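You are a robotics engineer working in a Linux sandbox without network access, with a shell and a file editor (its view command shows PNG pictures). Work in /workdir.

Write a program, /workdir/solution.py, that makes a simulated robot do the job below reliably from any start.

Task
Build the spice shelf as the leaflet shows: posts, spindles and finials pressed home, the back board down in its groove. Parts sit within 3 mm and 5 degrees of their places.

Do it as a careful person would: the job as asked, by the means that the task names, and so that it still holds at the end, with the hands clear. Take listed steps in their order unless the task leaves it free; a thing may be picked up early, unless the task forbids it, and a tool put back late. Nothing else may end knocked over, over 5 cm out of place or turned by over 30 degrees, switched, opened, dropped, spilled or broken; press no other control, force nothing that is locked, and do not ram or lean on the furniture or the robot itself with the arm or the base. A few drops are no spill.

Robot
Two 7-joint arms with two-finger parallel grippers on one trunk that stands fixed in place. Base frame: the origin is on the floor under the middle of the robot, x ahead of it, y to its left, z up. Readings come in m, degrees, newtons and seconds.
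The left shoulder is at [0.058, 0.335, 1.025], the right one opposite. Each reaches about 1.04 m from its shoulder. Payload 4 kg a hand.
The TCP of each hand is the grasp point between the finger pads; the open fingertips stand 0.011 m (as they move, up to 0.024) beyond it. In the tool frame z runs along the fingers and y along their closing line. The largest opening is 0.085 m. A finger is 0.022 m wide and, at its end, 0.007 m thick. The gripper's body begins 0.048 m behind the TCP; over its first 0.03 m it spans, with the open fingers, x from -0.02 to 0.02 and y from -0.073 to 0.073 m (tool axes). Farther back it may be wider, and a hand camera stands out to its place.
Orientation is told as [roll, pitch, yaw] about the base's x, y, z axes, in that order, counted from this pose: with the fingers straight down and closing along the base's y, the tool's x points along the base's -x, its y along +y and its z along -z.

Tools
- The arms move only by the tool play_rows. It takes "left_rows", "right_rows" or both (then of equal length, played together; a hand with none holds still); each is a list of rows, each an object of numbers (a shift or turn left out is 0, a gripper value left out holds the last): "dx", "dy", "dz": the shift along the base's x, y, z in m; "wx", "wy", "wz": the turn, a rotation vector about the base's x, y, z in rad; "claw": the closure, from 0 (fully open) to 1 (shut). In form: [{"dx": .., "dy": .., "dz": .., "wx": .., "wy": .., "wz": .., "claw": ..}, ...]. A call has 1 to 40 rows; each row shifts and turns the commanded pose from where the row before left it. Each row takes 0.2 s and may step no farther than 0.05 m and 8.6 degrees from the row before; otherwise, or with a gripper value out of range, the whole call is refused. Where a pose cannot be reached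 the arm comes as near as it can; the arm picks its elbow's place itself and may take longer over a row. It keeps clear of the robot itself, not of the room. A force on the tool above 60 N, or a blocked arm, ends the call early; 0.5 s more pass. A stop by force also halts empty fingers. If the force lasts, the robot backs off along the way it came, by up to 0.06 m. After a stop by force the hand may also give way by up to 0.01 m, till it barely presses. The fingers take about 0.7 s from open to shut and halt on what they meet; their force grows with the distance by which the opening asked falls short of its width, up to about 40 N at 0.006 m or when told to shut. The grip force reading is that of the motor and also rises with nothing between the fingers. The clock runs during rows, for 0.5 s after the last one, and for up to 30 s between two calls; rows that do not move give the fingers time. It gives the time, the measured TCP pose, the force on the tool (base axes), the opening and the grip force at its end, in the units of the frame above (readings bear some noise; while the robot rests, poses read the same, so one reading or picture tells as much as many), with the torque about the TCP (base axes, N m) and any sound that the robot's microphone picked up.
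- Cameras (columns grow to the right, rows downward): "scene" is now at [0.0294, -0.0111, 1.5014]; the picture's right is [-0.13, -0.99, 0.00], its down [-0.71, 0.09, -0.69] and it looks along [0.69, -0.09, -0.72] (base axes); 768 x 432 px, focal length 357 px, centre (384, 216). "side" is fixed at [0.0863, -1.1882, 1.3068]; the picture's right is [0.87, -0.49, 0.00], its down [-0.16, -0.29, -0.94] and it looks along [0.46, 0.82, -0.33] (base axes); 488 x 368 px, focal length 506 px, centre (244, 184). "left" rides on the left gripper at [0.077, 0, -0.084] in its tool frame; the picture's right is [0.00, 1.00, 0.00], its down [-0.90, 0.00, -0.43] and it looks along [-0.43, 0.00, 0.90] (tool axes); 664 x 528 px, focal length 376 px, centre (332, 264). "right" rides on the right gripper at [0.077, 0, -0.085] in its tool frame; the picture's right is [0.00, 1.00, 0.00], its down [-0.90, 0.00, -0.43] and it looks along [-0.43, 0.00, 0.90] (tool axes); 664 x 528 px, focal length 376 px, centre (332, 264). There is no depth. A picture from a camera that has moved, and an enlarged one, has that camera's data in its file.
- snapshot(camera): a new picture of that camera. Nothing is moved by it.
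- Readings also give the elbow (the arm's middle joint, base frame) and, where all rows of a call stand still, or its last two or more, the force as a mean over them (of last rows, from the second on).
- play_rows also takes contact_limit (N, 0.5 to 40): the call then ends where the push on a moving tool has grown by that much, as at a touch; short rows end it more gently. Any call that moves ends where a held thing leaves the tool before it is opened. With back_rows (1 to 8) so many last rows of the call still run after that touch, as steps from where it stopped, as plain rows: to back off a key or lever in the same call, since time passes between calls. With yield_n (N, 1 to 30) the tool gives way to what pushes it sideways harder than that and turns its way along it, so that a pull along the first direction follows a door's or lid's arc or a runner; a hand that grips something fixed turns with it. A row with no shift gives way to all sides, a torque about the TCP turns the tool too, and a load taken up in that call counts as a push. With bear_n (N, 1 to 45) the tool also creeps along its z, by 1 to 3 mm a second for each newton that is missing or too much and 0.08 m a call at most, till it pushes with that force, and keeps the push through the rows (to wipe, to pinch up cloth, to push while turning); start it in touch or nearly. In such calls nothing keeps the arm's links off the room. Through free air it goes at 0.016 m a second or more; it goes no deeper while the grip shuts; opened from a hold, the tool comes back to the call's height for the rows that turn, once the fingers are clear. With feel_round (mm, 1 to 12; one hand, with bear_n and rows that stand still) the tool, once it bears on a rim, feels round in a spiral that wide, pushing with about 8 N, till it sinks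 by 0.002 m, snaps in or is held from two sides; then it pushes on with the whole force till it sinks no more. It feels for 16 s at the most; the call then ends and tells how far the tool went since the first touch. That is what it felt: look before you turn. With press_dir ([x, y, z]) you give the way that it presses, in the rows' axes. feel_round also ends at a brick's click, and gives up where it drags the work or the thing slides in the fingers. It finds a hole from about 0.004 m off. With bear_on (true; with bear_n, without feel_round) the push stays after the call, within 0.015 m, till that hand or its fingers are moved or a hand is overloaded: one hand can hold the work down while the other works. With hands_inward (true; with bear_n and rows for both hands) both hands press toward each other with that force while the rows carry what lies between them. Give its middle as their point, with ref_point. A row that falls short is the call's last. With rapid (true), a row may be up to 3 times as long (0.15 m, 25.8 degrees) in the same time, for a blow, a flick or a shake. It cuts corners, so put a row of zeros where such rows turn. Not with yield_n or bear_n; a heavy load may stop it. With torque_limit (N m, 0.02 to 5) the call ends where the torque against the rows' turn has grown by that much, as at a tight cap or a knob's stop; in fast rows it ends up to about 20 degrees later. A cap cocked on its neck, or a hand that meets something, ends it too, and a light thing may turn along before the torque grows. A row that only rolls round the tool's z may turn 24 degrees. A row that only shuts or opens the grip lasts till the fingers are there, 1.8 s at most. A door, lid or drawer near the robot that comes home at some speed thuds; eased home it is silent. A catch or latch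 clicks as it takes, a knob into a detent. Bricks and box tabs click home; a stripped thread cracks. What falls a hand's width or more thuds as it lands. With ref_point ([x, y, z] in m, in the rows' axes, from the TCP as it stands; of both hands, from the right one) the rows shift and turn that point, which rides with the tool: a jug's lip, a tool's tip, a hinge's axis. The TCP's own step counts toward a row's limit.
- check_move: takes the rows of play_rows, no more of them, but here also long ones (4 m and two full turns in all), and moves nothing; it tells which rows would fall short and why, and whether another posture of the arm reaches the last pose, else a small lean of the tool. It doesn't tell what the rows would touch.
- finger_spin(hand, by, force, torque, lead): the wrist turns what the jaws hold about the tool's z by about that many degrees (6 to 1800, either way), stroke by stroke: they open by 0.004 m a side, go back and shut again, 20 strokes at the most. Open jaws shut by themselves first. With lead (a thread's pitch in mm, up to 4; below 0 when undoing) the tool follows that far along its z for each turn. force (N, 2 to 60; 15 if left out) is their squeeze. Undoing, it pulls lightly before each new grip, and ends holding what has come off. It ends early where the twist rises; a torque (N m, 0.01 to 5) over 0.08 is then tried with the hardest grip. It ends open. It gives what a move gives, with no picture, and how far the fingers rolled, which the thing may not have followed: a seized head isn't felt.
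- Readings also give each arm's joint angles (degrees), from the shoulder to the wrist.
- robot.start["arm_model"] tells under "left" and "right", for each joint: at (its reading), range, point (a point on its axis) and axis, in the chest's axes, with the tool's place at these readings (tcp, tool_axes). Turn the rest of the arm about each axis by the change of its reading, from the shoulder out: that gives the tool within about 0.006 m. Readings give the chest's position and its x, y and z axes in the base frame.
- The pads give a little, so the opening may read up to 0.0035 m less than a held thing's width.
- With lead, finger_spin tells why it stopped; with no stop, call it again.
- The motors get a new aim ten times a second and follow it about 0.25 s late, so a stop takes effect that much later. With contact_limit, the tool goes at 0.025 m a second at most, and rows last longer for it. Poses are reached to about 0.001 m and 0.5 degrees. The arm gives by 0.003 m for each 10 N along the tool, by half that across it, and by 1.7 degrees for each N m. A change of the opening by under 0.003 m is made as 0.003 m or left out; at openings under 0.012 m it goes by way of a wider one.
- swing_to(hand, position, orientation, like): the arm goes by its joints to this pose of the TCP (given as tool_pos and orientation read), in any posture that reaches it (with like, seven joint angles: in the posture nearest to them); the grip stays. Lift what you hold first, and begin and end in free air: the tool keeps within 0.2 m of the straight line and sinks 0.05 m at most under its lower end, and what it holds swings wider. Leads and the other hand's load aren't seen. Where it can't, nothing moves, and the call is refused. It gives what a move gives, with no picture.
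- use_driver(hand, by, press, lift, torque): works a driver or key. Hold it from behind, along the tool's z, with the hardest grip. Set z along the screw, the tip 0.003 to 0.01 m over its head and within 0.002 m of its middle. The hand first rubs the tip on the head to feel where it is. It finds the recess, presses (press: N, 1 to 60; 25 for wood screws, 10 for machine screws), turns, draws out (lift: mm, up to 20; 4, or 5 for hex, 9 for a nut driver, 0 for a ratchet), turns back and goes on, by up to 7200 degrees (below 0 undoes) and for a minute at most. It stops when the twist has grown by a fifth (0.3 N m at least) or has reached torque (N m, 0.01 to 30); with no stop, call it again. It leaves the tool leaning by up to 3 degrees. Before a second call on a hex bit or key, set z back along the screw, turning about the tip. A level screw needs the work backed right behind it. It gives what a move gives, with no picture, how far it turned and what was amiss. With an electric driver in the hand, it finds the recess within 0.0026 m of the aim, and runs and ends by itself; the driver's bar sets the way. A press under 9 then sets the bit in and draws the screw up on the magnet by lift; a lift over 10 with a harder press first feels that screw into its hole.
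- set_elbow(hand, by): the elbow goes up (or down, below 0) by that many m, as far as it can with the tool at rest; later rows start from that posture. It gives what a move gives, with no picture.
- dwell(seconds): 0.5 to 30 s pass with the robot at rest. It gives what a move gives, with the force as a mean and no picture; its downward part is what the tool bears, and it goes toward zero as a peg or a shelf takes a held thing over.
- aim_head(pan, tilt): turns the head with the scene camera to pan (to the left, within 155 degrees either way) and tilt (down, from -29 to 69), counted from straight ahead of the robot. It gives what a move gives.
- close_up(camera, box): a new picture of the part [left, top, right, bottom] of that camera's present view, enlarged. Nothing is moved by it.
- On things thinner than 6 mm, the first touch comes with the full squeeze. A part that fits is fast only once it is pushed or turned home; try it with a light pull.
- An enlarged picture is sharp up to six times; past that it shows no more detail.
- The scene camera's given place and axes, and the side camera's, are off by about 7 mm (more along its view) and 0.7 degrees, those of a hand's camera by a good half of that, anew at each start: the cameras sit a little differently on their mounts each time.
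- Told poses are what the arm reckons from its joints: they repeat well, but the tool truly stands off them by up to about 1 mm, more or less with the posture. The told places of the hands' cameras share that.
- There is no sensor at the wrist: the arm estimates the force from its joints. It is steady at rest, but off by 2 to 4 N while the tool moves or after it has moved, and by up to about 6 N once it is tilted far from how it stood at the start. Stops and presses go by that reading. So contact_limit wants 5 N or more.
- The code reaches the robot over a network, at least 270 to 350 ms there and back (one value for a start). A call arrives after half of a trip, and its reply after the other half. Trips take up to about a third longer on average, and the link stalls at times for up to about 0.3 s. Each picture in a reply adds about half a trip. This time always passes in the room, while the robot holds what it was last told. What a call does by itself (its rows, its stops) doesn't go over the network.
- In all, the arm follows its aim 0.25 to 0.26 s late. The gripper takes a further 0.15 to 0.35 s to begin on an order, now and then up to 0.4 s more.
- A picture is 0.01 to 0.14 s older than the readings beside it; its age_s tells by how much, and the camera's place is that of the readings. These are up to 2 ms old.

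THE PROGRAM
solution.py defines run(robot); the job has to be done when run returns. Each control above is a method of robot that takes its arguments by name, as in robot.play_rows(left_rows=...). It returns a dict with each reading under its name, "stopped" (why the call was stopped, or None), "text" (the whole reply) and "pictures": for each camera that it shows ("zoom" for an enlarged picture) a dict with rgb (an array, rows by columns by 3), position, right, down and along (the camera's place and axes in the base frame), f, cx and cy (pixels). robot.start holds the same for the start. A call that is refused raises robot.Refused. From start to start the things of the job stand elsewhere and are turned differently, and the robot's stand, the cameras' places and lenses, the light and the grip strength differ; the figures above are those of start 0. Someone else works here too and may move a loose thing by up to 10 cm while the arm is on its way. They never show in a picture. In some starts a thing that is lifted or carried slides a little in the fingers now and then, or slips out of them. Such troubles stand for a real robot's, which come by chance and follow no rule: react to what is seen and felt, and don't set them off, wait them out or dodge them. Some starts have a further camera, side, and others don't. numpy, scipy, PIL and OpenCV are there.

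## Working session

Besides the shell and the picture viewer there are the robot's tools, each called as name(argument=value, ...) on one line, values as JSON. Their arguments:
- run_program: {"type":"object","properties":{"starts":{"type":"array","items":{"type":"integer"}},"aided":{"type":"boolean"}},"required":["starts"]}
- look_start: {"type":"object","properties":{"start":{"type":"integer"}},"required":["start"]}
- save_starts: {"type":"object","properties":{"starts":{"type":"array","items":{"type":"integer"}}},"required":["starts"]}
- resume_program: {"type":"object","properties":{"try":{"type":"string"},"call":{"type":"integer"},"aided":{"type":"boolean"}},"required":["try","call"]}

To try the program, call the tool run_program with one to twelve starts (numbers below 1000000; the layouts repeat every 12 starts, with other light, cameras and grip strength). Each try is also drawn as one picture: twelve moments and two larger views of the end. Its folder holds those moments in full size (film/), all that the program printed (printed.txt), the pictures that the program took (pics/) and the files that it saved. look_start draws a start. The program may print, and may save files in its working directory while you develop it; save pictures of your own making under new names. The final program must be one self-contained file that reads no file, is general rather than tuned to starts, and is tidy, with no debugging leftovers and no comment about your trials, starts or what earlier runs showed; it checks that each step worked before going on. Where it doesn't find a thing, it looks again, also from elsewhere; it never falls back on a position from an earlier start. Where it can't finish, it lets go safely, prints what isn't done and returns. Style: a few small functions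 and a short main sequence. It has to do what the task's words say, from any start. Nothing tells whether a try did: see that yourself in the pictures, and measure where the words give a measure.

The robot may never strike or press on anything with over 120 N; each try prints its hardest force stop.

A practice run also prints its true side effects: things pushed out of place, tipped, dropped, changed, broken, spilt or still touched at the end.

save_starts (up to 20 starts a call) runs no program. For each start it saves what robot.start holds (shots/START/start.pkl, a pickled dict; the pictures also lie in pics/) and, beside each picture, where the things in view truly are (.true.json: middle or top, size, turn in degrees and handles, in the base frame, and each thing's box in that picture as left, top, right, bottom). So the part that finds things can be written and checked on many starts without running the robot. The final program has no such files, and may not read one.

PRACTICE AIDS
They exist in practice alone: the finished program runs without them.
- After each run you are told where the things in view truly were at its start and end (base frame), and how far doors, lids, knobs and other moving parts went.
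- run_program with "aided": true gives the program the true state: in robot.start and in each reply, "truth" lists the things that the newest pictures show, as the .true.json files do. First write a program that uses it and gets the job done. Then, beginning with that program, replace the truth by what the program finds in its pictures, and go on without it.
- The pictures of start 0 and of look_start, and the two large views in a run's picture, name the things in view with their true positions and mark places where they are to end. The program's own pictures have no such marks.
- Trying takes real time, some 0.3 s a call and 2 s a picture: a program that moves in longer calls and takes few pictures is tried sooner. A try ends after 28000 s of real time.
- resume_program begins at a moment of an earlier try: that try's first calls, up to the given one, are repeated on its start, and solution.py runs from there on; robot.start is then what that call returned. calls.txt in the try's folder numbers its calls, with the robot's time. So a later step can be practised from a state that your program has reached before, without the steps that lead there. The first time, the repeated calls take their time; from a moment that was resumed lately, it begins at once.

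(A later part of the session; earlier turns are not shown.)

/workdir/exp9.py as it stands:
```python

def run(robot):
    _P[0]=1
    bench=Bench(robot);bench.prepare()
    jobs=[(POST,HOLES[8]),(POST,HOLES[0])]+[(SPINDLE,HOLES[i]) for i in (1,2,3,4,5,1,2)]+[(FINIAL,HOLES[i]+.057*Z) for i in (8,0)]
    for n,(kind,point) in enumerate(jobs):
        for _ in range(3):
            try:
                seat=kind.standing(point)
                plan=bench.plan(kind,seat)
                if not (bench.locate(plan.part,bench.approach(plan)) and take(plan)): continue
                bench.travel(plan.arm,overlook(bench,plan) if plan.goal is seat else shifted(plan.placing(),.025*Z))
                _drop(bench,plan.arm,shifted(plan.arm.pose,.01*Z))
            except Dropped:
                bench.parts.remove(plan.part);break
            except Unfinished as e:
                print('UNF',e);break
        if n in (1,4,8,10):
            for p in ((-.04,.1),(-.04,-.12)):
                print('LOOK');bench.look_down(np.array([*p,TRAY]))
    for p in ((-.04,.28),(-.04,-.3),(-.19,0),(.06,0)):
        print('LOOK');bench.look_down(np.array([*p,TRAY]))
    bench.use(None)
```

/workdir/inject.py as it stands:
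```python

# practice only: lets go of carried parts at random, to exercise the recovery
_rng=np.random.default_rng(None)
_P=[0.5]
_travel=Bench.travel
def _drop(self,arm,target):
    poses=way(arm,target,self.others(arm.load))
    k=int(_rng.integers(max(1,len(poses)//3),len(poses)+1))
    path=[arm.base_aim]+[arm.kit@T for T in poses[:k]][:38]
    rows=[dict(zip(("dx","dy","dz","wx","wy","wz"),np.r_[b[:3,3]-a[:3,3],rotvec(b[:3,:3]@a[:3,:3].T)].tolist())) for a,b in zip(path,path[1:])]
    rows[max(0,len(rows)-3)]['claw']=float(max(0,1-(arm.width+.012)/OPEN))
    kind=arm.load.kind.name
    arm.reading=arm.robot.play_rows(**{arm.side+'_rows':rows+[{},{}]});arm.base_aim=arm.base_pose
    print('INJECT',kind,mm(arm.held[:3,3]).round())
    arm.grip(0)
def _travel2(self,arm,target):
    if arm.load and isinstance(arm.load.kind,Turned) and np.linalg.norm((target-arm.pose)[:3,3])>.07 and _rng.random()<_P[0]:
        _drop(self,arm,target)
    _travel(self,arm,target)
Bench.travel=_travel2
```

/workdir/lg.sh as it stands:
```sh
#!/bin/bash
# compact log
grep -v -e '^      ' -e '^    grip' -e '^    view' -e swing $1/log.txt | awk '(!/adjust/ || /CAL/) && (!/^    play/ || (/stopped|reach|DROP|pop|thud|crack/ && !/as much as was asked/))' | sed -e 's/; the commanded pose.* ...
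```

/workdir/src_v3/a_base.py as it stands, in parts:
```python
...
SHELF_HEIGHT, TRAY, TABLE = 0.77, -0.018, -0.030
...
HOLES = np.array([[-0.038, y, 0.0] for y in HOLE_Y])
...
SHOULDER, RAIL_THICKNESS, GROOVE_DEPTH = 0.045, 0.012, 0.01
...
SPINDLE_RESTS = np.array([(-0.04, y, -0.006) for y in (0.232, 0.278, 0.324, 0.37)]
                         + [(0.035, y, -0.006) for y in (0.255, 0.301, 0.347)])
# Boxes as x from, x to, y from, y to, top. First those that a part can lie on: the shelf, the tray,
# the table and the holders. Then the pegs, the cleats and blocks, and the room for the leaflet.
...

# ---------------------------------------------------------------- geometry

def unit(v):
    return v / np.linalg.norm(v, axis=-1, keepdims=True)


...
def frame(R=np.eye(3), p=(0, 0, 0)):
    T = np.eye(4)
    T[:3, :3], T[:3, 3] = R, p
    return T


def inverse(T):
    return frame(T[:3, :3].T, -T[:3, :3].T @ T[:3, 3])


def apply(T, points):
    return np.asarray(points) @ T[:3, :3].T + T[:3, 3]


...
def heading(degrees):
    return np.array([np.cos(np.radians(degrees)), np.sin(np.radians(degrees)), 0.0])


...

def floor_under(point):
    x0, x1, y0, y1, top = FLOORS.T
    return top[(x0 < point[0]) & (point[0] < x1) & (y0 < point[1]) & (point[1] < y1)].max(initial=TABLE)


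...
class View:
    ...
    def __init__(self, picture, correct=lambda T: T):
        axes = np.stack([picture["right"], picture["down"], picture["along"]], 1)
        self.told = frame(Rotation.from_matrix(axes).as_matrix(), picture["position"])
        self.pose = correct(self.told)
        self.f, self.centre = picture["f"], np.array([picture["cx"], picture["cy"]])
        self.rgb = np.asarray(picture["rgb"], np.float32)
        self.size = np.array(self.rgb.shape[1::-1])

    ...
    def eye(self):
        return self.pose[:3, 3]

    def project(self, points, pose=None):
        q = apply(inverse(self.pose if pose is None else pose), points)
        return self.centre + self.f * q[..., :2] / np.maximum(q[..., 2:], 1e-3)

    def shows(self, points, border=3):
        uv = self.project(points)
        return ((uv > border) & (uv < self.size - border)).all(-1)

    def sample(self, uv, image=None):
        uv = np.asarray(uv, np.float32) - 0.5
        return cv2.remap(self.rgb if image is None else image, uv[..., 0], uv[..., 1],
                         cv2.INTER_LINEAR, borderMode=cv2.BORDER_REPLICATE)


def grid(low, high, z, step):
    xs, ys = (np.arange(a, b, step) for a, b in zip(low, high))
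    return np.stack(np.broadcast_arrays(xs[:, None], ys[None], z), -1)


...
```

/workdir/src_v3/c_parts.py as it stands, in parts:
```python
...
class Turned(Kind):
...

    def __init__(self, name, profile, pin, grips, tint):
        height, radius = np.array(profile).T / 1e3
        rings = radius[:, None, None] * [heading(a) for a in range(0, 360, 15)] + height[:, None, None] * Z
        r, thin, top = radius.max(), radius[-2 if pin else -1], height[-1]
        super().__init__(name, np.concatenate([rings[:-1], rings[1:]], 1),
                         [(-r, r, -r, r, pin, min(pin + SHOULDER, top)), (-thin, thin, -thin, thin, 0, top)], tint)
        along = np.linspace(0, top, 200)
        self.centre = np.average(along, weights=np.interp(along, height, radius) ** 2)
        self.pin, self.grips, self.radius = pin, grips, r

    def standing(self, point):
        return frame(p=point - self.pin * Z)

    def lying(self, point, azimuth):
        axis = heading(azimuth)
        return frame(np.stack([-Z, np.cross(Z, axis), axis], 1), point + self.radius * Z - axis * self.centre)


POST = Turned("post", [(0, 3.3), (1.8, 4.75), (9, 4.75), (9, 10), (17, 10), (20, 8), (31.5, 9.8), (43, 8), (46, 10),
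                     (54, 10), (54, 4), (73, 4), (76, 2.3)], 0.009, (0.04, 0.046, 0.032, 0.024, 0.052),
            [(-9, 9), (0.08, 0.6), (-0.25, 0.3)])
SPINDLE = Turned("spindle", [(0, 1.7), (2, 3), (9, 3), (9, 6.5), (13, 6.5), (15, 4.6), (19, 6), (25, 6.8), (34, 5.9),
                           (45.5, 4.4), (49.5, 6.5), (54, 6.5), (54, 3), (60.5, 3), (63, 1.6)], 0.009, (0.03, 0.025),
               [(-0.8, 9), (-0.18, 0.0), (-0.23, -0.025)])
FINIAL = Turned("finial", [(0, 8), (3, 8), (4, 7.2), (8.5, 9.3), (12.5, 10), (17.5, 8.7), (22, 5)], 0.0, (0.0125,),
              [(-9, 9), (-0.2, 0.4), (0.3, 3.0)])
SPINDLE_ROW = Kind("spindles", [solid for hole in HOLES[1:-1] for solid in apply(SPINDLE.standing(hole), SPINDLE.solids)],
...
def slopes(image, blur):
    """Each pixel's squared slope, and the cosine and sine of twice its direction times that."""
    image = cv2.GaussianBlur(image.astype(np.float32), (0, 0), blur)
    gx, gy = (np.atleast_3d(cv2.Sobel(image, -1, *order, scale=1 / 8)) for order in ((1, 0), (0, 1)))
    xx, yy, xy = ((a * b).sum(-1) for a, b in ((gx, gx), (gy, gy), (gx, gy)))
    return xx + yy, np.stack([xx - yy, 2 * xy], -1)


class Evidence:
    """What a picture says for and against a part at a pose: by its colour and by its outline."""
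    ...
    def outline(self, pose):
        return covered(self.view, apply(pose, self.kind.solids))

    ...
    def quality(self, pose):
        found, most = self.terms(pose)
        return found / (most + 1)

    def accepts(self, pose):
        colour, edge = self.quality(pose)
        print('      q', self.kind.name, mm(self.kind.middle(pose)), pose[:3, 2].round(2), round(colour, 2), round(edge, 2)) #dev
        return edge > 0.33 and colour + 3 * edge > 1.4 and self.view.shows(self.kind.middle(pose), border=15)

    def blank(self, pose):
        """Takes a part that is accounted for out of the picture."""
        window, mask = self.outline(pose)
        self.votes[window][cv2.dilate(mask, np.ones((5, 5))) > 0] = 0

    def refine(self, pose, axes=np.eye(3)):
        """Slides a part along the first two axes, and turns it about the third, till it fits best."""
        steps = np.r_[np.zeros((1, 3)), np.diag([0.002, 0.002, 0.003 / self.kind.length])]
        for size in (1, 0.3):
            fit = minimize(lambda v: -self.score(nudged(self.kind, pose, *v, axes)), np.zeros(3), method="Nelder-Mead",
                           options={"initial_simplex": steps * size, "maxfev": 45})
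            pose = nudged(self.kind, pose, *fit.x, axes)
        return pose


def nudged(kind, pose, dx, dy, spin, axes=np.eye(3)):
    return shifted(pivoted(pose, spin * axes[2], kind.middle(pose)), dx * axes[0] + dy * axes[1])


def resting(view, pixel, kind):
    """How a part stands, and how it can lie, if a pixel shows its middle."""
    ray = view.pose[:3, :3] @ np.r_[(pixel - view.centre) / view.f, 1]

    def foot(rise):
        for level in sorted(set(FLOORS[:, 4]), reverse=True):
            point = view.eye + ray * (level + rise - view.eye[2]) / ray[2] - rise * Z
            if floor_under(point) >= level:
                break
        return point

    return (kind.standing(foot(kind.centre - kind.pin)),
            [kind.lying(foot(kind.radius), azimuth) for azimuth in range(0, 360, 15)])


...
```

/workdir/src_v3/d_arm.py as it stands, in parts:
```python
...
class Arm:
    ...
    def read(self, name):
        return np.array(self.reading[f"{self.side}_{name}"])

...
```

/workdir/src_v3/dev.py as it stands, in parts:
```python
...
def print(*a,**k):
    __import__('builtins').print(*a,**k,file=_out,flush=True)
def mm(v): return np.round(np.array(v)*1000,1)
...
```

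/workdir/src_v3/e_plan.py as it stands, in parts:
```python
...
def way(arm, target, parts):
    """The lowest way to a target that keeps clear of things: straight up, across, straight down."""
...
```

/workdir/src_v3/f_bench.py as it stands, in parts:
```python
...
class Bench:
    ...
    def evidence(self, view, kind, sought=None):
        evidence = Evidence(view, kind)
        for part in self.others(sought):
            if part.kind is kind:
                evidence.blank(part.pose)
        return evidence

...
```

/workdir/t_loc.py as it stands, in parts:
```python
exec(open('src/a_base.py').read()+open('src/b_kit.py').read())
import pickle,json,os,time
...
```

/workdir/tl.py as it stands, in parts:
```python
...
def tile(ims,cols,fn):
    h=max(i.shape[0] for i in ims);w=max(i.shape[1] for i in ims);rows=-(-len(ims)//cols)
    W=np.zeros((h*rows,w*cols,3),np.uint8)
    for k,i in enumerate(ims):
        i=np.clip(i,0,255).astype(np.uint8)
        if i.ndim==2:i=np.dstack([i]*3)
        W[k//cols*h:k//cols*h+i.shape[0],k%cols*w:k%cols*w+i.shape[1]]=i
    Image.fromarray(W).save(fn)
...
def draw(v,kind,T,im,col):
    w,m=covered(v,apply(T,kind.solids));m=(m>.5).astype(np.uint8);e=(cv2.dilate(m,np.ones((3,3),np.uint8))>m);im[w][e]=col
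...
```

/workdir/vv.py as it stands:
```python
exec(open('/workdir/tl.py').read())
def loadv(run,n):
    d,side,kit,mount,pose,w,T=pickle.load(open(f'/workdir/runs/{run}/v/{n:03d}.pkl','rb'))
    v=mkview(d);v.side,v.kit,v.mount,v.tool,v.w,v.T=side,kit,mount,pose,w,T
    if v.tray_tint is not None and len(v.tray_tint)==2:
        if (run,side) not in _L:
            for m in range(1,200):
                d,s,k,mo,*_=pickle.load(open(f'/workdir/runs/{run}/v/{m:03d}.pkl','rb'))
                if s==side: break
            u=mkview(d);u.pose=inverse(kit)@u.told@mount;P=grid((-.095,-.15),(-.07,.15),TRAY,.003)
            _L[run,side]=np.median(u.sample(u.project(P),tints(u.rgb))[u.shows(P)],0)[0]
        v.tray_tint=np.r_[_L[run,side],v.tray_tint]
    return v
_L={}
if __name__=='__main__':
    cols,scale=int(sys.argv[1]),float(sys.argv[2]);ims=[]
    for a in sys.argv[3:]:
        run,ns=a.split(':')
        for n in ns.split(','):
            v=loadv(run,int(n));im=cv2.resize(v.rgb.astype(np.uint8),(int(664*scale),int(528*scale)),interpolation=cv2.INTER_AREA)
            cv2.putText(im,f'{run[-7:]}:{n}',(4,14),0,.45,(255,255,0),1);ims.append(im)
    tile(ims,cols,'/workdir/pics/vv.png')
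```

```bash
cd /workdir && ./lg.sh runs/015_start0 | cut -c1-900; grep -n '^    play' runs/015_start0/log.txt | awk '{print $1,$3,$5,$0}' | sed -e 's/ q \[[^]]*\]//' -e 's/  */ /g' | cut -d' ' -f6-40 | awk '{ if ($0 ~ /F \[ *-?[0-9][0-9]\./ || $0 ~ /stopped/) print}' | cut -c1-200 | head
```

```text
kit 0.79 [0.705 -0.13 0.77 ];adjust [8, 6, 8] [0.715 -0.1296 0.7698] 0.06 [-2.9 -3.4 -0.7] 0.4 CAL;adjust [9, 7, 8] [0.7149 -0.1302 0.77 ] -0.08 [1.4 2.5 3.2] 0.5 CAL;FOUND post [58.9 -231.1 -8. ] [-0.74 0.67 0. ];FOUND post [107.3 -347.2 -8. ] [0.51 -0.86 0. ];FOUND finial [-29.5 -239.7 -7.2];FOUND finial [-204.1 -106.6 -20. ] [0.76 -0.65 0. ]
PLAN post right direct w20 cost 5.0 part [59. -231. -8.] [-0.74 0.67 0. ] ;pick 50 az -42 | place 40 az 100 ;shift [-0.2 -0.1 0. ] [-0. 0. 0.];took 19.8 [28. -0. 57.5];INJECT post [-41. 176. 16.];INJECT post [-41. 178. 25.];play DROPPED r t 93.6 p [-38. 162.4 87.5] F [-1.7 -1.2 -2.1] w 0.0
PLAN post right relay w20 cost 7.4 part [107. -347. -8.] [0.51 -0.86 0. ] ;pick 30 az -59 | place 30 az 81 ;shift [-8.1 -5.7 0. ] [0. 0. 0.8]
PLAN post right relay w20 cost 7.3 part [99. -353. -8.] [0.52 -0.85 0. ] ;pick 30 az -59 | place 30 az 77 ;shift [-0.2 0.3 0. ] [-0. -0. -0.8];took 19.8 [-38.9 0. -1.8];INJECT post [0. -340. 43.];play DROPPED r t 118.1 p [37.3 -348.9 51. ] F [0.1 0.1 -1.1] w 0.0;LOOK;LOOK
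PLAN spindle right direct w14 cost 0.9 part [-40. 232. 16.] ;pick 20 az 40 | place 20 az 10 ;shift [0.1 -0. 0. ];took 12.5 [-10.2 0. 40.4];INJECT spindle [-78. -120. 18.];INJECT spindle [-79. -120. 19.]
PLAN spindle right direct w14 cost 0.9 part [-40. 232. 16.] ;pick 20 az 32 | place 20 az 10 ;INJECT spindle [-58. 43. 22.];play DROPPED r t 157.5 p [-61.4 41.8 63.9] F [-0.2 -0.6 -0.5] w 0.0
PLAN spindle right direct w14 cost 0.9 part [-40. 278. 16.] ;pick 20 az 40 | place 20 az 10 
PLAN spindle right direct w14 cost 1.2 part [35. 255. 16.] ;pick 30 az 30 | place 30 az 10 
PLAN spindle right direct w14 cost 1.2 part [-40. 324. 16.] ;pick 30 az 40 | place 30 az 10 
PLAN spindle right direct w14 cost 1.4 part [35. 301. 16.] ;pick 30 az 40 | place 30 az 10 
PLAN spindle right direct w14 cost 1.2 part [-40. 370. 16.] ;pick 30 az 40 | place 30 az 10 
PLAN spindle left direct w14 cost 1.5 part [35. 347. 16.] ;pick 20 az -10 | place 20 az -40 ;LOOK;LOOK;UNF no spindle can be gripped;UNF no spindle can be gripped;UNF no spindle can be gripped;UNF no spindle can be gripped;LOOK;LOOK
PLAN finial right direct w20 cost 1.6 part [-30. -240. -7.] ;pick 10 az 2 | place 10 az 30 
PLAN finial right direct w20 cost 2.9 part [-204. -107. -20.] [0.76 -0.65 0. ] ;pick 30 az 140 | place 60 az 30 ;shift [0.4 -0.4 0. ] [-0. 0. 1.3];took 20.5 [-5.1 0. 24.7];INJECT finial [-149. 30. 43.];play DROPPED r t 234.3 p [-152.2 19.8 65.5] F [-1.4 -0.2 -0.2] w 0.0;UNF no finial can be gripped;LOOK;LOOK;LOOK;LOOK;LOOK;LOOK;
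```

View /workdir/runs/015_start0/film.png

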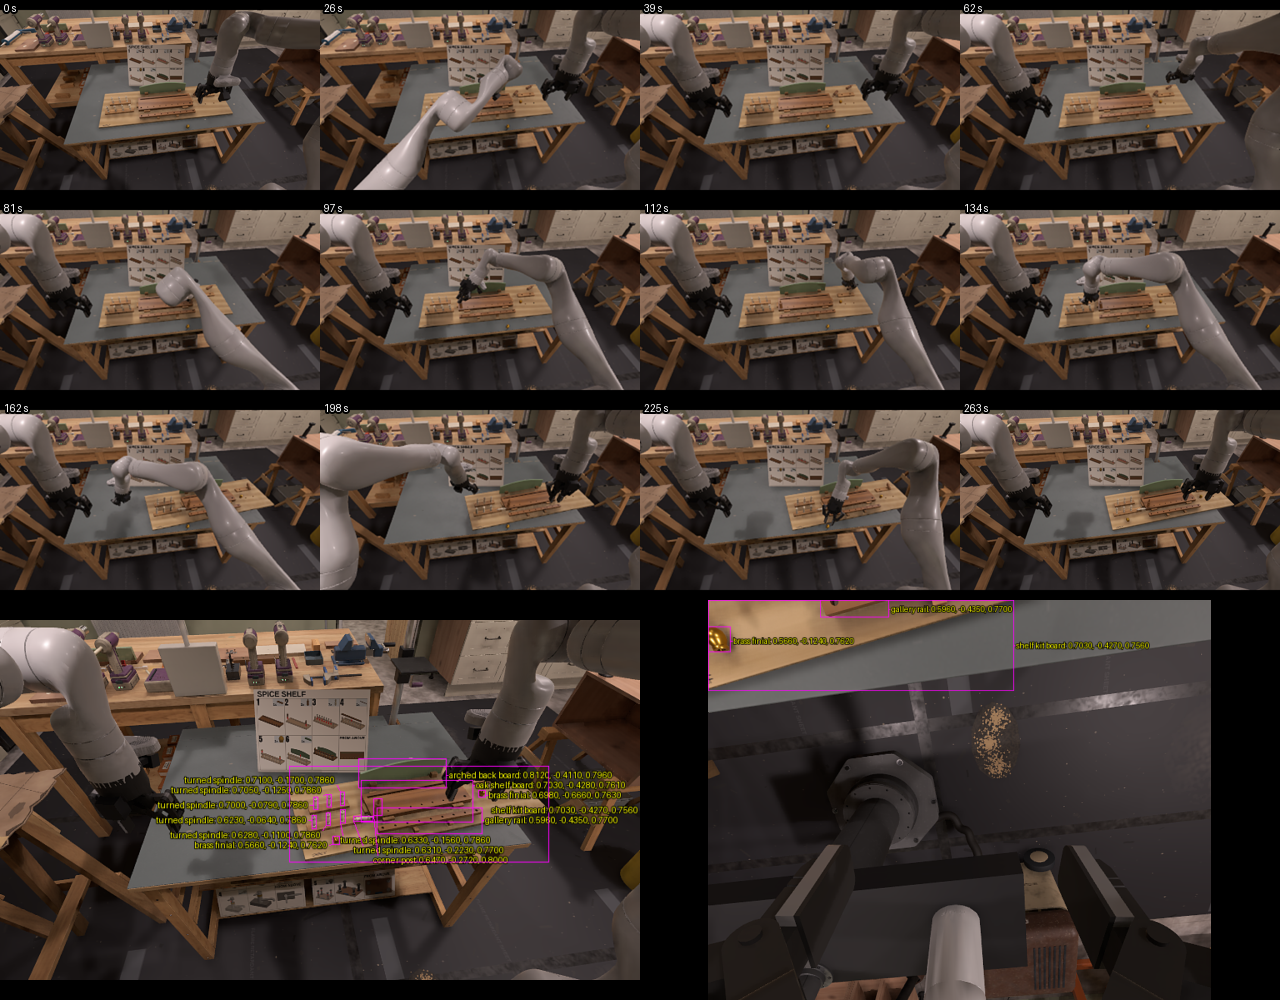

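```bash
cd /workdir; for r in 0 7 3 11; do echo $r $(grep -A2 LOOK runs/015_start$r/log.txt | grep -o 'view [0-9]*' | cut -d' ' -f2 | tr '\n' ' ') / $(ls runs/015_start$r/v | tail -1); done; grep -h INJECT runs/015_start{7,3,11}/log.txt | tr '\n' ';' | sed 's/INJECT//g;s/  */ /g'
```

```text
0 15 24 25 26 30 31 32 33 34 / 034.pkl
7 7 8 13 19 24 25 26 27 28 / 028.pkl
3 11 16 22 26 27 28 29 30 / 030.pkl
11 11 16 22 26 27 28 29 30 / 030.pkl
 post [-38. 134. 16.]; spindle [ -61. -102. 16.]; spindle [-32. 34. 16.]; spindle [-61. -20. 16.]; spindle [-61. 50. 65.]; spindle [-51. 182. 15.]; spindle [-45. 269. 16.]; spindle [ 10. 245. 16.]; finial [-73. 169. 82.]; finial [ -68. -234. 43.]; post [ -58. -311. 35.]; post [ -57. -402. 23.]; spindle [ -81. -104. 17.]; spindle [-56. 141. 16.]; spindle [-46. 38. 16.]; spindle [-57. 153. 15.]; spindle [-68. 57. 48.]; spindle [-57. 85. 16.]; spindle [ -3. 173. 16.]; finial [-113. -132. 30.]; finial [ -42. -218. 42.]; post [ -73. -403. 16.]; post [ -67. -375. 32.]; spindle [-73. -36. 16.]; spindle [-73. 5. 16.]; spindle [ 1. 162. 16.]; spindle [-68. 17. 16.]; spindle [-23. 186. 65.]; spindle [-70. -56. 16.]; spindle [ 5. 204. 16.]; finial [ -94. -141. 33.]; finial [-105. -236. 22.];
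```

```bash
cd /workdir && python3 vv.py 3 0.85 015_start7:23,24 015_start3:25,26 015_start11:25,26
```

```text
(no output)
```

View /workdir/pics/vv.png

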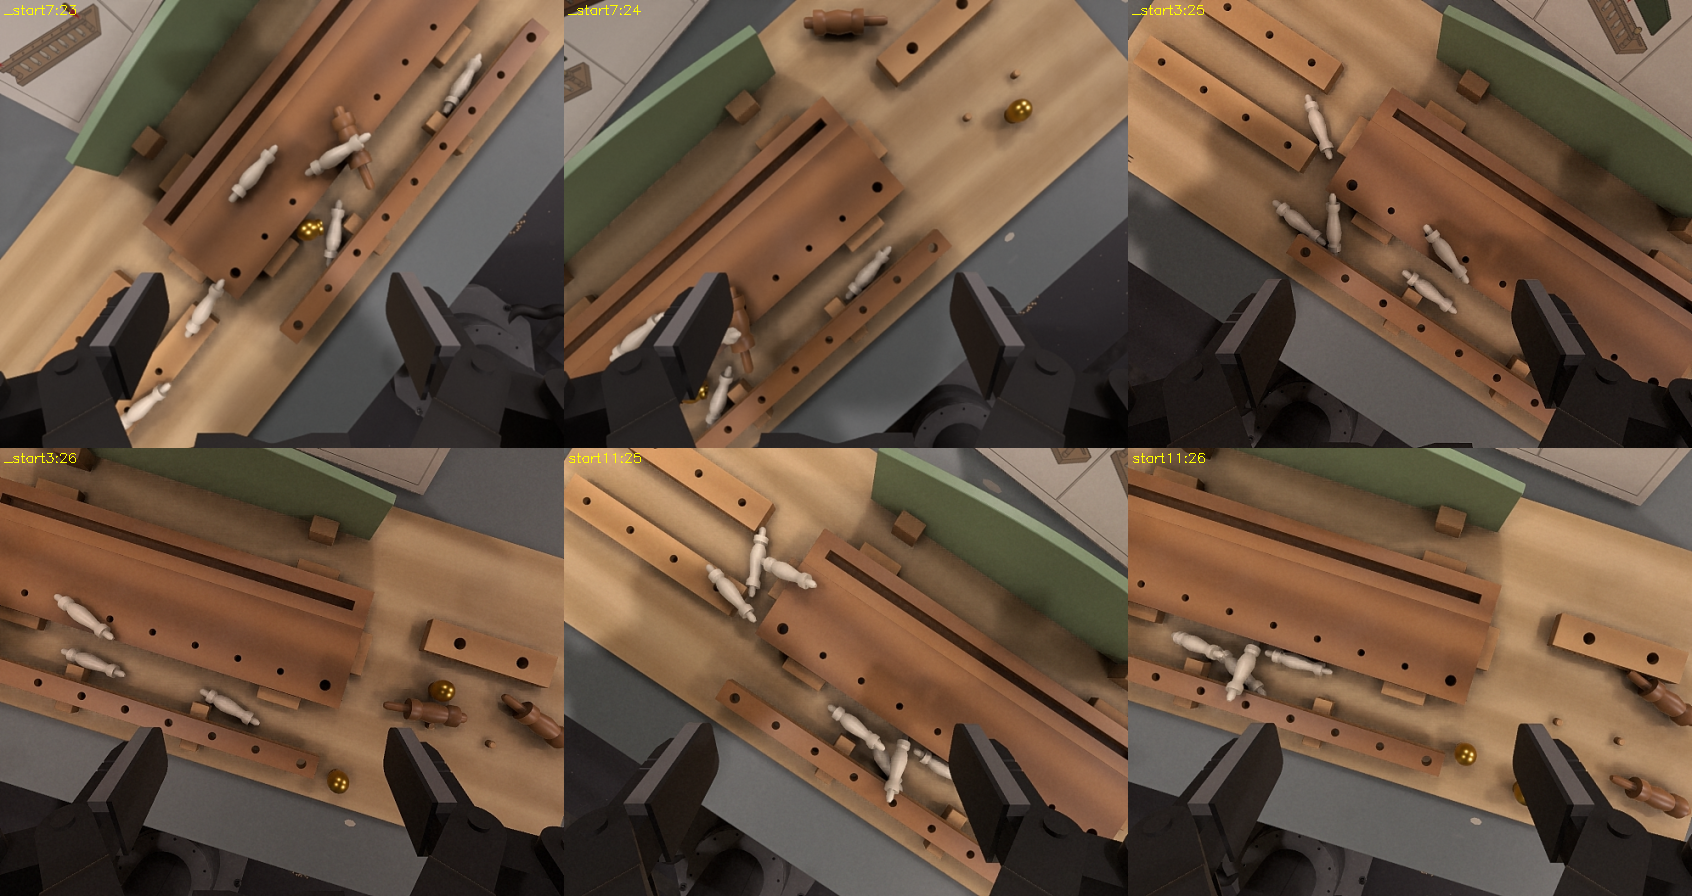

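```bash
cd /workdir && cp -r src src_v3b && python3 - <<'E'
import re
p='src/a_base.py';s=open(p).read()
a=s.index('# Boxes as x from');b=s.index('# ---------------------------------------------------------------- geometry')
s=s[:a]+'''# Boxes as x from, x to, y from, y to, top. First those that a part can lie on: the shelf, the tray, the
# table, the holders, the cleats and the blocks. Then the pegs and the room for the leaflet.
FLOORS = np.array(
    [(-0.055, 0.055, -0.18, 0.18, 0), (-0.145, 0.145, -0.42, 0.42, TRAY), (-1, 1, -1, 1, TABLE),
     (0.02, 0.05, -0.36, -0.24, -0.006), (-0.055, -0.025, 0.21, 0.392, -0.006), (0.02, 0.05, 0.233, 0.369, -0.006),
     (-0.02, 0.02, -0.194, 0.194, -0.006)]
    + [(-0.068, 0.068, y - 0.023, y + 0.023, -0.006) for y in (-0.127, 0.127)]
    + [(-0.131, -0.089, y - 0.008, y + 0.008, 0.002) for y in (-0.06, 0.06)]
    + [(0.088, 0.132, y - 0.012, y + 0.012, 0.002) for y in (-0.12, 0.12)])
FIXTURES = np.r_[FLOORS, [(-0.045, -0.039, y - 0.003, y + 0.003, -0.009) for y in (-0.27, -0.33)],
                 [(x, 0.5, -0.33, 0.33, top) for x, top in ((0.165, 0.03), (0.185, 0.09), (0.21, 0.25))]]
RAIL_FLOOR = (-0.12, -0.1, -0.176, 0.176, 0.006)


'''+s[b:]
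open(p,'w').write(s)
E
cat > /tmp/t2.py <<'E'
exec(open('/workdir/vv.py').read().split("if __name__")[0])
ims=[]
for run,n in (('015_start7',23),('015_start3',25),('015_start3',26),('015_start11',25)):
    v=loadv(run,n);v.tray_tint=None
    rep=None
    im=cv2.resize(v.rgb,None,fx=1.3,fy=1.3)
    for b in np.r_[FIXTURES[:-3],[RAIL_FLOOR]]:
        if b[4]==TABLE: continue
        P=np.array([(b[0],b[2],b[4]),(b[1],b[2],b[4]),(b[1],b[3],b[4]),(b[0],b[3],b[4])])
        cv2.polylines(im,[(v.project(P)*1.3*16).astype(np.int32)],True,(0,255,255),1,cv2.LINE_AA,4)
    ims.append(im)
tile(ims,2,'/workdir/pics/t.png')
E
python3 /tmp/t2.py
```

```text
(no output)
```

View /workdir/pics/t.png

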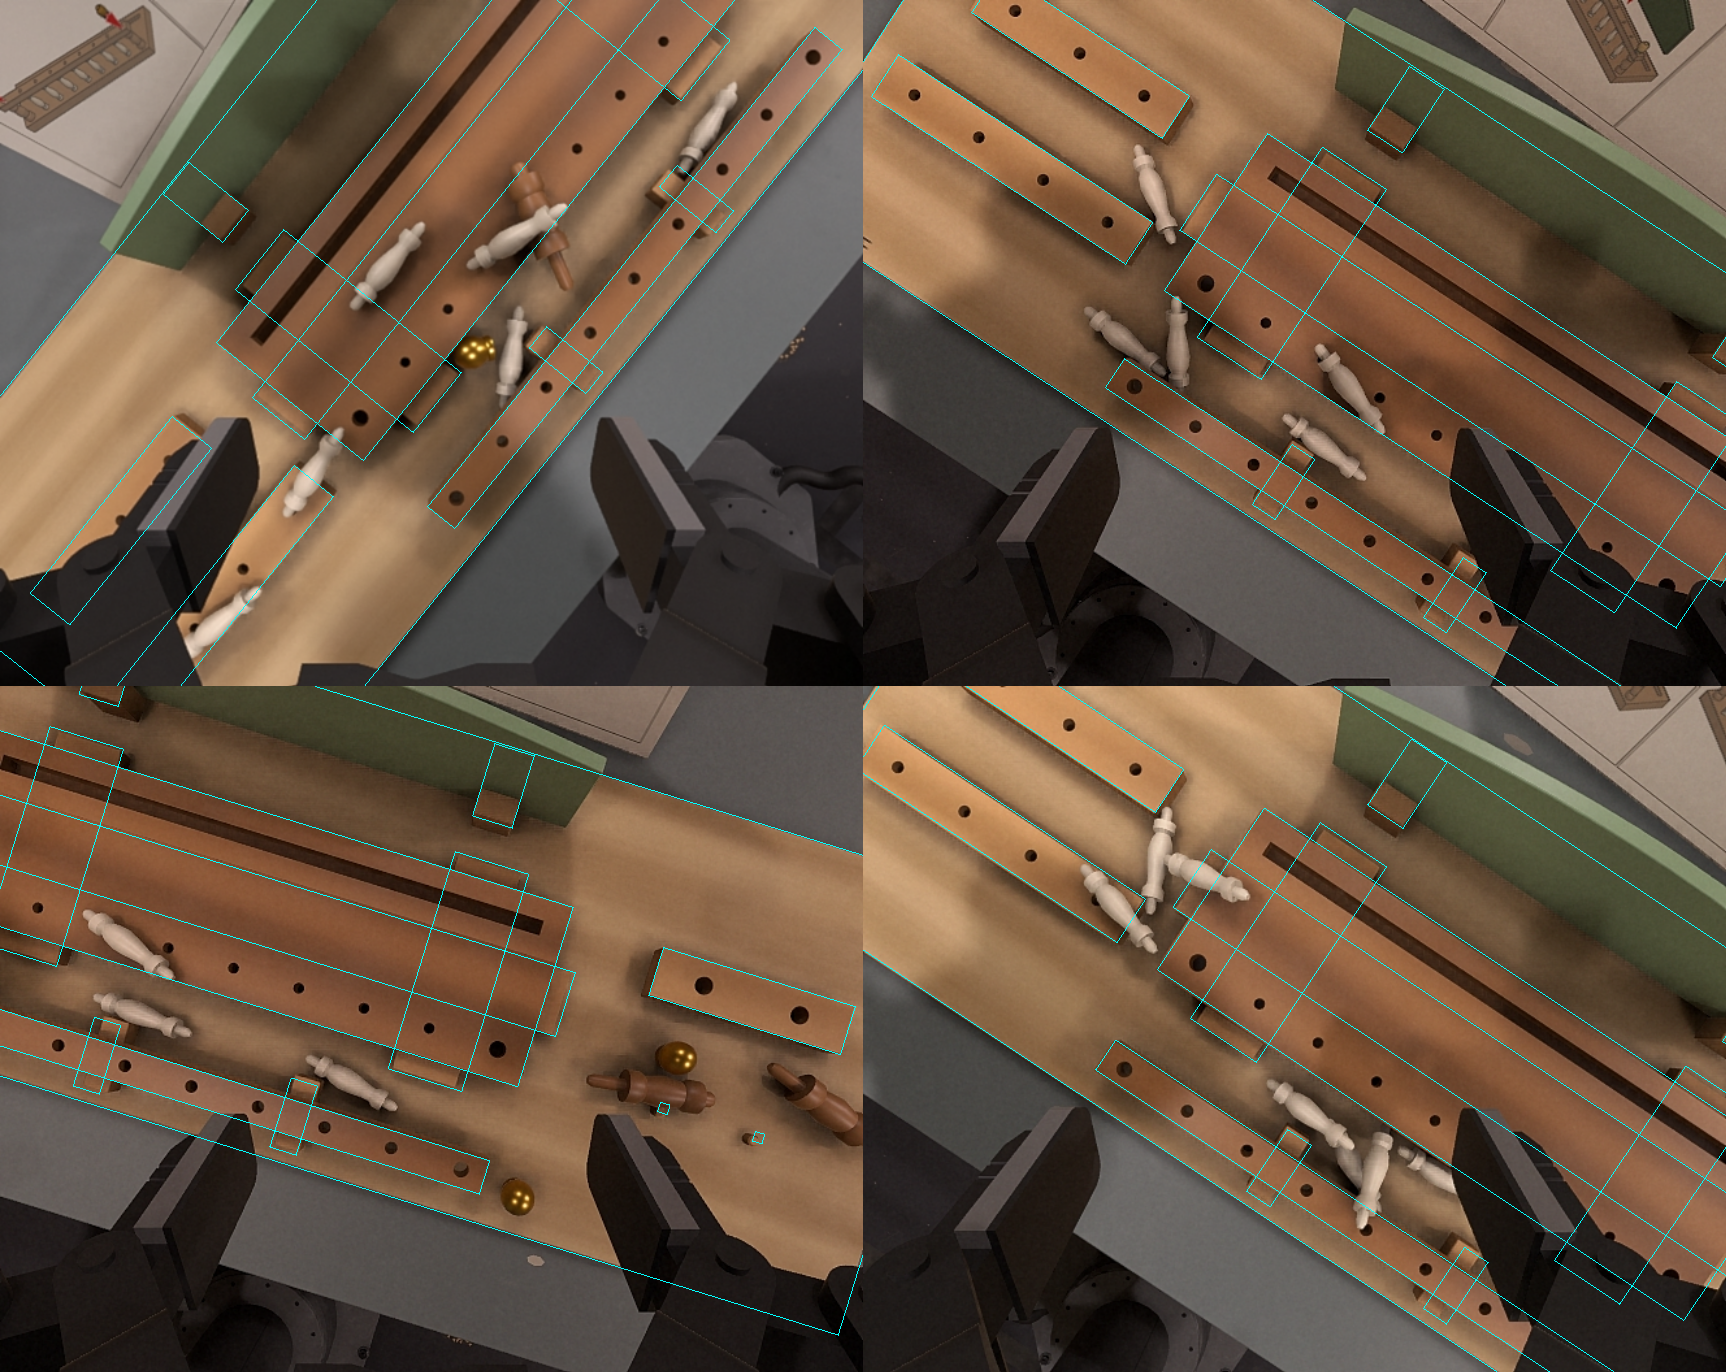

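```bash
cd /workdir && cat > /tmp/t3.py <<'E'
exec(open('/workdir/vv.py').read().split("if __name__")[0])
ims=[]
views=[('015_start3',n) for n in (1,2,3,5,6)]
for z in (0.002,0.008):
  for run,n in views:
    v=loadv(run,n);v.kit2=loadv(run,3 if n<4 else 6);v.pose=inverse(loadv(run,4).kit if n<4 else loadv(run,7).kit)@v.told@(loadv(run,25).mount if v.side==loadv(run,25).side else np.eye(4))
    if v.side!=loadv(run,25).side:
        m=[loadv(run,k) for k in range(8,30)];m=[x for x in m if x.side==v.side][0];v.pose=inverse(m.kit)@v.told@m.mount
    else:
        m=loadv(run,25);v.pose=inverse(m.kit)@v.told@m.mount
    y0=.06 if v.side=='left' else -.06
    P=grid((-.145,y0-.025),(-.075,y0+.025),z,.00016)[::-1,::-1]
    im=v.sample(v.project(P)).copy()
    for k in range(0,im.shape[0],1):
        pass
    for x in np.arange(-.14,-.075,.01):
        r=int((-.075-x)/.00016);im[r,:12]=(0,255,255);cv2.putText(im,'%d'%round(x*1e3),(14,r+4),0,.4,(0,255,255),1)
    for y in np.arange(-.02,.021,.01):
        c=int((.025-y)/.00016);im[:10,c]=(0,255,255)
    cv2.putText(im,'z%d e%s'%(z*1e3,mm(v.eye).round().astype(int)),(60,430),0,.45,(255,255,0),1)
    ims.append(im)
tile(ims,5,'/workdir/pics/t.png')
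E
python3 /tmp/t3.py
```

```text
(no output)
```

View /workdir/pics/t.png

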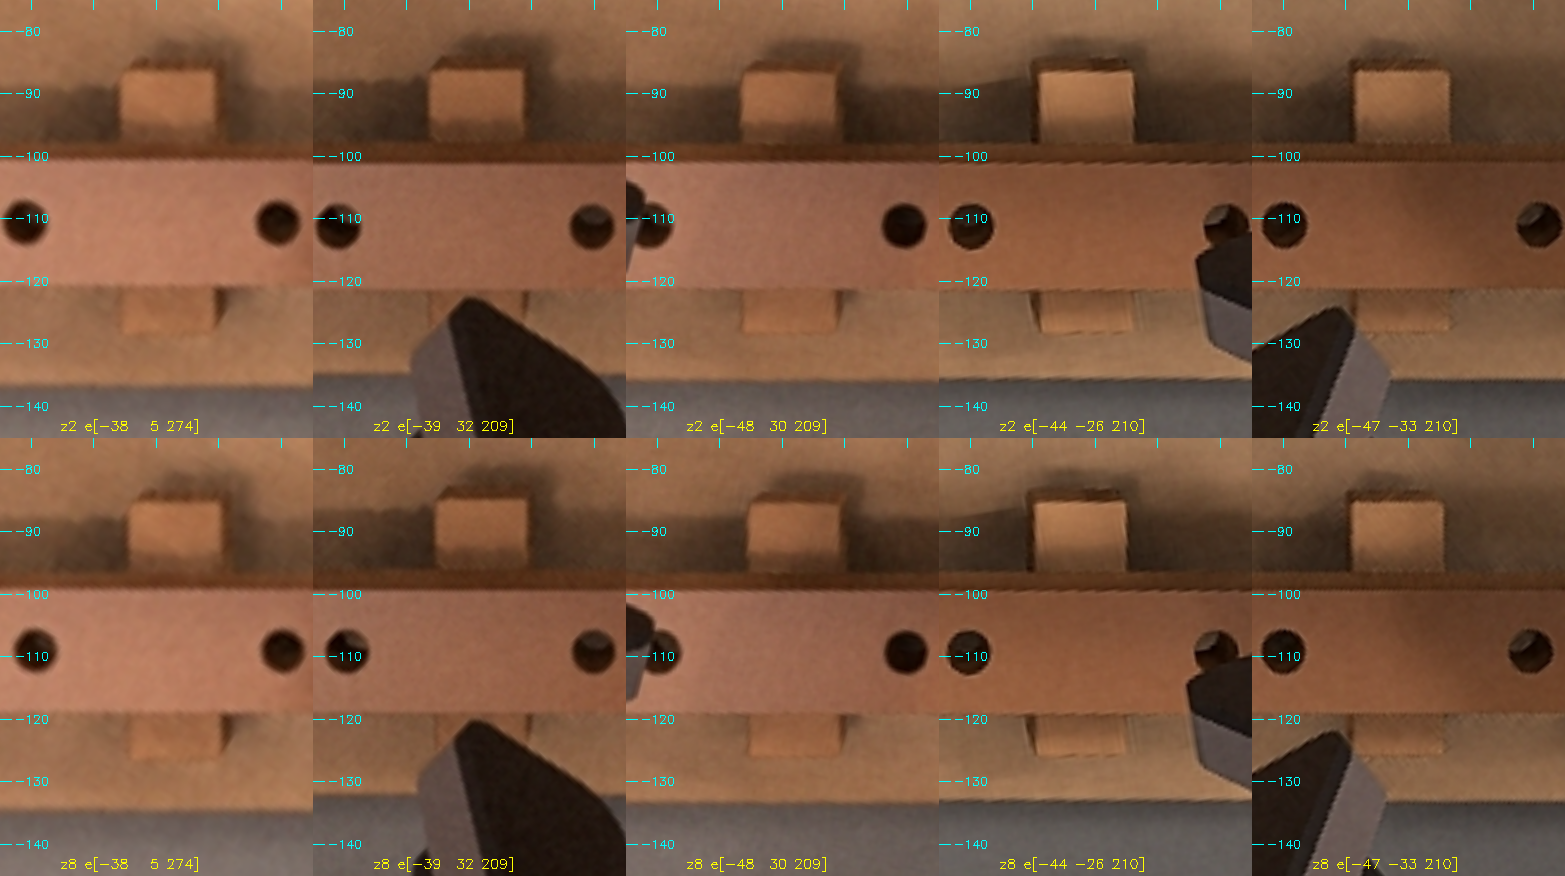

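```bash
cd /workdir && python3 - <<'E'
p='src/a_base.py';s=open(p).read()
s=s.replace("[(-0.131, -0.089, y - 0.008, y + 0.008, 0.002) for y in (-0.06, 0.06)]","[(-0.132, -0.088, y - 0.008, y + 0.008, -0.006) for y in (-0.06, 0.06)]")
a=s.index('def floor_under');b=s.index('OAK = ')
s=s[:a]+'''def floor_under(points, floors=FLOORS):
    x0, x1, y0, y1, top = np.transpose(floors)
    x, y = points[..., :1], points[..., 1:2]
    return np.where((x0 < x) & (x < x1) & (y0 < y) & (y < y1), top, TABLE).max(-1)


'''+s[b:]
s=s.replace('''    def sample(self''','''    def spot(self, pixel, height):
        """The point at a height that a pixel shows."""
        ray = self.pose[:3, :3] @ np.r_[(pixel - self.centre) / self.f, 1]
        return self.eye + ray * (height - self.eye[2]) / ray[2]

    def sample(self''')
open(p,'w').write(s)

p='src/c_parts.py';s=open(p).read()
s=s.replace('''        along = np.linspace(0, top, 200)
        self.centre = np.average(along, weights=np.interp(along, height, radius) ** 2)
        self.pin, self.grips, self.radius = pin, grips, r
''','''        along = np.linspace(0, top, 200)
        self.centre = np.average(along, weights=np.interp(along, height, radius) ** 2)
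        self.pin, self.grips, self.radius = pin, grips, r
        along = np.arange(0.003, top - 0.002, 0.001)
        self.stations = along - self.centre
        self.radii = np.where((along > pin) & (along < pin + SHOULDER), r, thin)
''')
a=s.index('    def lying(');b=s.index('POST = Turned')
s=s[:a]+'''    def laid(self, middle, azimuth, slope=0.0):
        level = heading(azimuth)
        axis, across = unit(level + slope * Z), np.cross(Z, level)
        return frame(np.stack([np.cross(across, axis), across, axis], 1), middle - axis * self.centre)

    def lying(self, point, azimuth):
        """Its pose with its middle over a point, bridging whatever is under it. A pin passes under the rail."""
        points = point + self.stations[:, None] * heading(azimuth)
        rail = np.where((self.radii == self.radius) & (self.pin > 0), floor_under(points, [RAIL_FLOOR]), TABLE)
        least = np.maximum(floor_under(points), rail) + self.radii
        behind, ahead = np.ix_(self.stations < 0, self.stations > 0)
        slope = (least[ahead] - least[behind]) / (self.stations[ahead] - self.stations[behind])
        height = least[behind] - slope * self.stations[behind]
        return self.laid(np.r_[point[:2], height.max()], azimuth, slope.flat[height.argmax()])


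'''+s[b:]
a=s.index('    def blank(');b=s.index('    def refine(')
s=s[:a]+'''    def blank(self, pose):
        """Takes a part that is accounted for out of the picture."""
        window, mask = self.outline(pose)
        part = cv2.dilate(mask, np.ones((5, 5))) > 0
        self.votes[window][part], self.edges[window][part] = 0, 0

    def likeness(self, azimuth):
        """For each pixel, roughly how well a part fits that lies there and points this way."""
        middle = self.view.spot(self.view.centre, 0)
        window, mask = self.outline(self.kind.laid(middle, azimuth))
        power, directions = slopes(mask, 1.2)
        length = np.sqrt(power)
        kernel = np.dstack([mask / mask.sum(), 3 * directions / (length[..., None] + 1e-3) / length.sum()])
        anchor = (self.view.centre - (window[1].start, window[0].start)).astype(int).tolist()
        return sum(cv2.filter2D(image, -1, kernel[..., i].copy(), anchor=anchor, borderType=cv2.BORDER_CONSTANT)
                   for i, image in enumerate([self.votes, *cv2.split(self.edges)]))

'''+s[b:]
a=s.index('def resting(')
s=s[:a]+'''def settled(view, kind, pixel, azimuth):
    """The pose of a lying part whose middle a pixel shows."""
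    height = kind.radius
    for _ in range(3):
        pose = kind.lying(view.spot(pixel, height), azimuth)
        height = kind.middle(pose)[2]
    return pose


def fitted(evidence, pose):
    """Fits a part to the picture from a pose; one that lies is laid anew on what is under it."""
    view, kind = evidence.view, evidence.kind
    pose = evidence.refine(pose)
    if pose[2, 2] > 0.9:
        return pose
    azimuth = np.degrees(np.arctan2(pose[1, 2], pose[0, 2]))
    return evidence.refine(settled(view, kind, view.project(kind.middle(pose)), azimuth))


def detect(evidence):
    """The poses of all the parts of a kind that a picture from above shows."""
    view, kind, found = evidence.view, evidence.kind, []

    def consider(seeds):
        pose = max((fitted(evidence, seed) for seed in seeds), key=evidence.score)
        if evidence.accepts(pose):
            found.append(pose)
            evidence.blank(pose)

    for socket in kind.sockets[view.shows(kind.sockets)]:
        if evidence.quality(kind.standing(socket)) @ (1, 3) > 0.7:
            consider([kind.standing(socket)])
    azimuths = np.arange(0, 360, 10 if kind.pin else 45)
    maps = np.array([evidence.likeness(azimuth) for azimuth in azimuths])
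    likely = maps.max(0)
    for _ in range(10):
        row, column = np.unravel_index(likely.argmax(), likely.shape)
        if likely[row, column] < 0.7:
            break
        pixel, azimuth = np.array([column, row]) + 0.5, azimuths[maps[:, row, column].argmax()]
        print('      peak', kind.name, pixel, likely[row, column].round(2)) #dev
        cv2.circle(likely, (int(column), int(row)), int(2.5 * view.f * kind.radius / view.eye[2]), 0, -1)
        seeds = [settled(view, kind, pixel, azimuth + spin) for spin in range(0, 360, 180 if kind.pin else 90)]
        x, y, z = middle = kind.middle(seeds[0])
        if x < 0.17 or abs(y) > 0.3:
            consider(seeds + ([] if kind.pin else [kind.standing(middle - kind.radius * Z)]))
    return found
'''
s=s.replace('''def __init__(self, name, profile, pin, grips, tint):''','''def __init__(self, name, profile, pin, grips, sockets, tint):''')
s=s.replace("self.pin, self.grips, self.radius = pin, grips, r\n","self.pin, self.grips, self.sockets, self.radius = pin, grips, sockets, r\n")
s=s.replace("(0.04, 0.046, 0.032, 0.024, 0.052),\n","(0.04, 0.046, 0.032, 0.024, 0.052), HOLES[[0, 8]],\n")
s=s.replace("0.009, (0.03, 0.025),\n","0.009, (0.03, 0.025), np.r_[SPINDLE_RESTS, HOLES],\n")
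s=s.replace("0.0, (0.0125,),\n","0.0, (0.0125,), HOLES[[0, 8]] + (SHOULDER + RAIL_THICKNESS) * Z,\n")
open(p,'w').write(s)
E
cat > tdet.py <<'E'
exec(open('/workdir/vv.py').read().split("if __name__")[0])
import io,contextlib
def run1(a):
    global _out
    run,n=a;v=loadv(run,n);im=v.rgb.copy();lines=[];_out=io.StringIO()
    for kind,col in((POST,(0,255,255)),(SPINDLE,(255,0,0)),(FINIAL,(0,0,255))):
        ev=Evidence(v,kind);found=detect(ev);ev=Evidence(v,kind)
        T=[t for t in v.T if kind.name in t['name']];C=[apply(inverse(v.kit),t['centre']) for t in T];used=set()
        for P in found:
            draw(v,kind,P,im,col);c=apply(P,Z*kind.length/2);q=ev.quality(P).round(2)
            d=[np.linalg.norm(c-x) for x in C]
            if d and min(d)<.02:
                k=int(np.argmin(d));used.add(k);e=mm(c-C[k]);dt=round(np.degrees(np.arccos(P[2,2]))-T[k]['tilt'])
                if abs(e).max()>2.5 or abs(dt)>6: lines.append(f'{kind.name[0]} off {mm(c).round()} e{e} dt{dt} q{q}')
                else: lines.append('.')
            else: lines.append(f'{kind.name[0]} FALSE {mm(c).round()} q{q}')
        for k,c in enumerate(C):
            if k not in used and v.shows(c,20) and c[2]>-.05:
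                uv=v.project(c).astype(int)
                if not v.hidden[uv[1],uv[0]]: lines.append(f'{kind.name[0]} MISS {mm(c).round()} tilt{T[k]["tilt"]}')
    cv2.putText(im,f'{run[-7:]}:{n}',(4,14),0,.45,(255,255,0),1)
    return im,lines
if __name__=='__main__':
    from multiprocessing import Pool
    jobs=[(a.split(':')[0],int(n)) for a in sys.argv[1:] for n in a.split(':')[1].split(',')]
    t0=time.time()
    with Pool(2) as p: R=p.map(run1,jobs)
    for j,(im,l) in zip(jobs,R): __import__('builtins').print(j[0][-7:],j[1],l.count('.'),'ok;',' | '.join(x for x in l if x!='.'))
    __import__('builtins').print((time.time()-t0)*2/len(jobs),'s per view')
    tile([r[0] for r in R[:6]],3,'/workdir/pics/t.png')
E
python3 tdet.py 015_start7:23,7 015_start3:25,26 015_start11:25 015_start0:14 015_start7:6,12,18,24,25,26,27,28 015_start3:10,11,15,16,27,28,29,30 015_start11:10,11,15,16,27,28,29,30 | sed 's/  */ /g'
```

```text
/workdir/tdet.py:13: RuntimeWarning: invalid value encountered in arccos
  k=int(np.argmin(d));used.add(k);e=mm(c-C[k]);dt=round(np.degrees(np.arccos(P[2,2]))-T[k]['tilt'])
/workdir/tdet.py:13: RuntimeWarning: invalid value encountered in arccos
  k=int(np.argmin(d));used.add(k);e=mm(c-C[k]);dt=round(np.degrees(np.arccos(P[2,2]))-T[k]['tilt'])
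multiprocessing.pool.RemoteTraceback: 
"""
Traceback (most recent call last):
  File "/workdir/tdet.py", line 13, in run1
    k=int(np.argmin(d));used.add(k);e=mm(c-C[k]);dt=round(np.degrees(np.arccos(P[2,2]))-T[k]['tilt'])
                                                    ~~~~~^^^^^^^^^^^^^^^^^^^^^^^^^^^^^^^^^^^^^^^^^^^^
ValueError: cannot convert float NaN to integer
"""

The above exception was the direct cause of the following exception:

Traceback (most recent call last):
  File "/workdir/tdet.py", line 27, in <module>
    with Pool(2) as p: R=p.map(run1,jobs)
                         ~~~~~^^^^^^^^^^^
ValueError: cannot convert float NaN to integer
```

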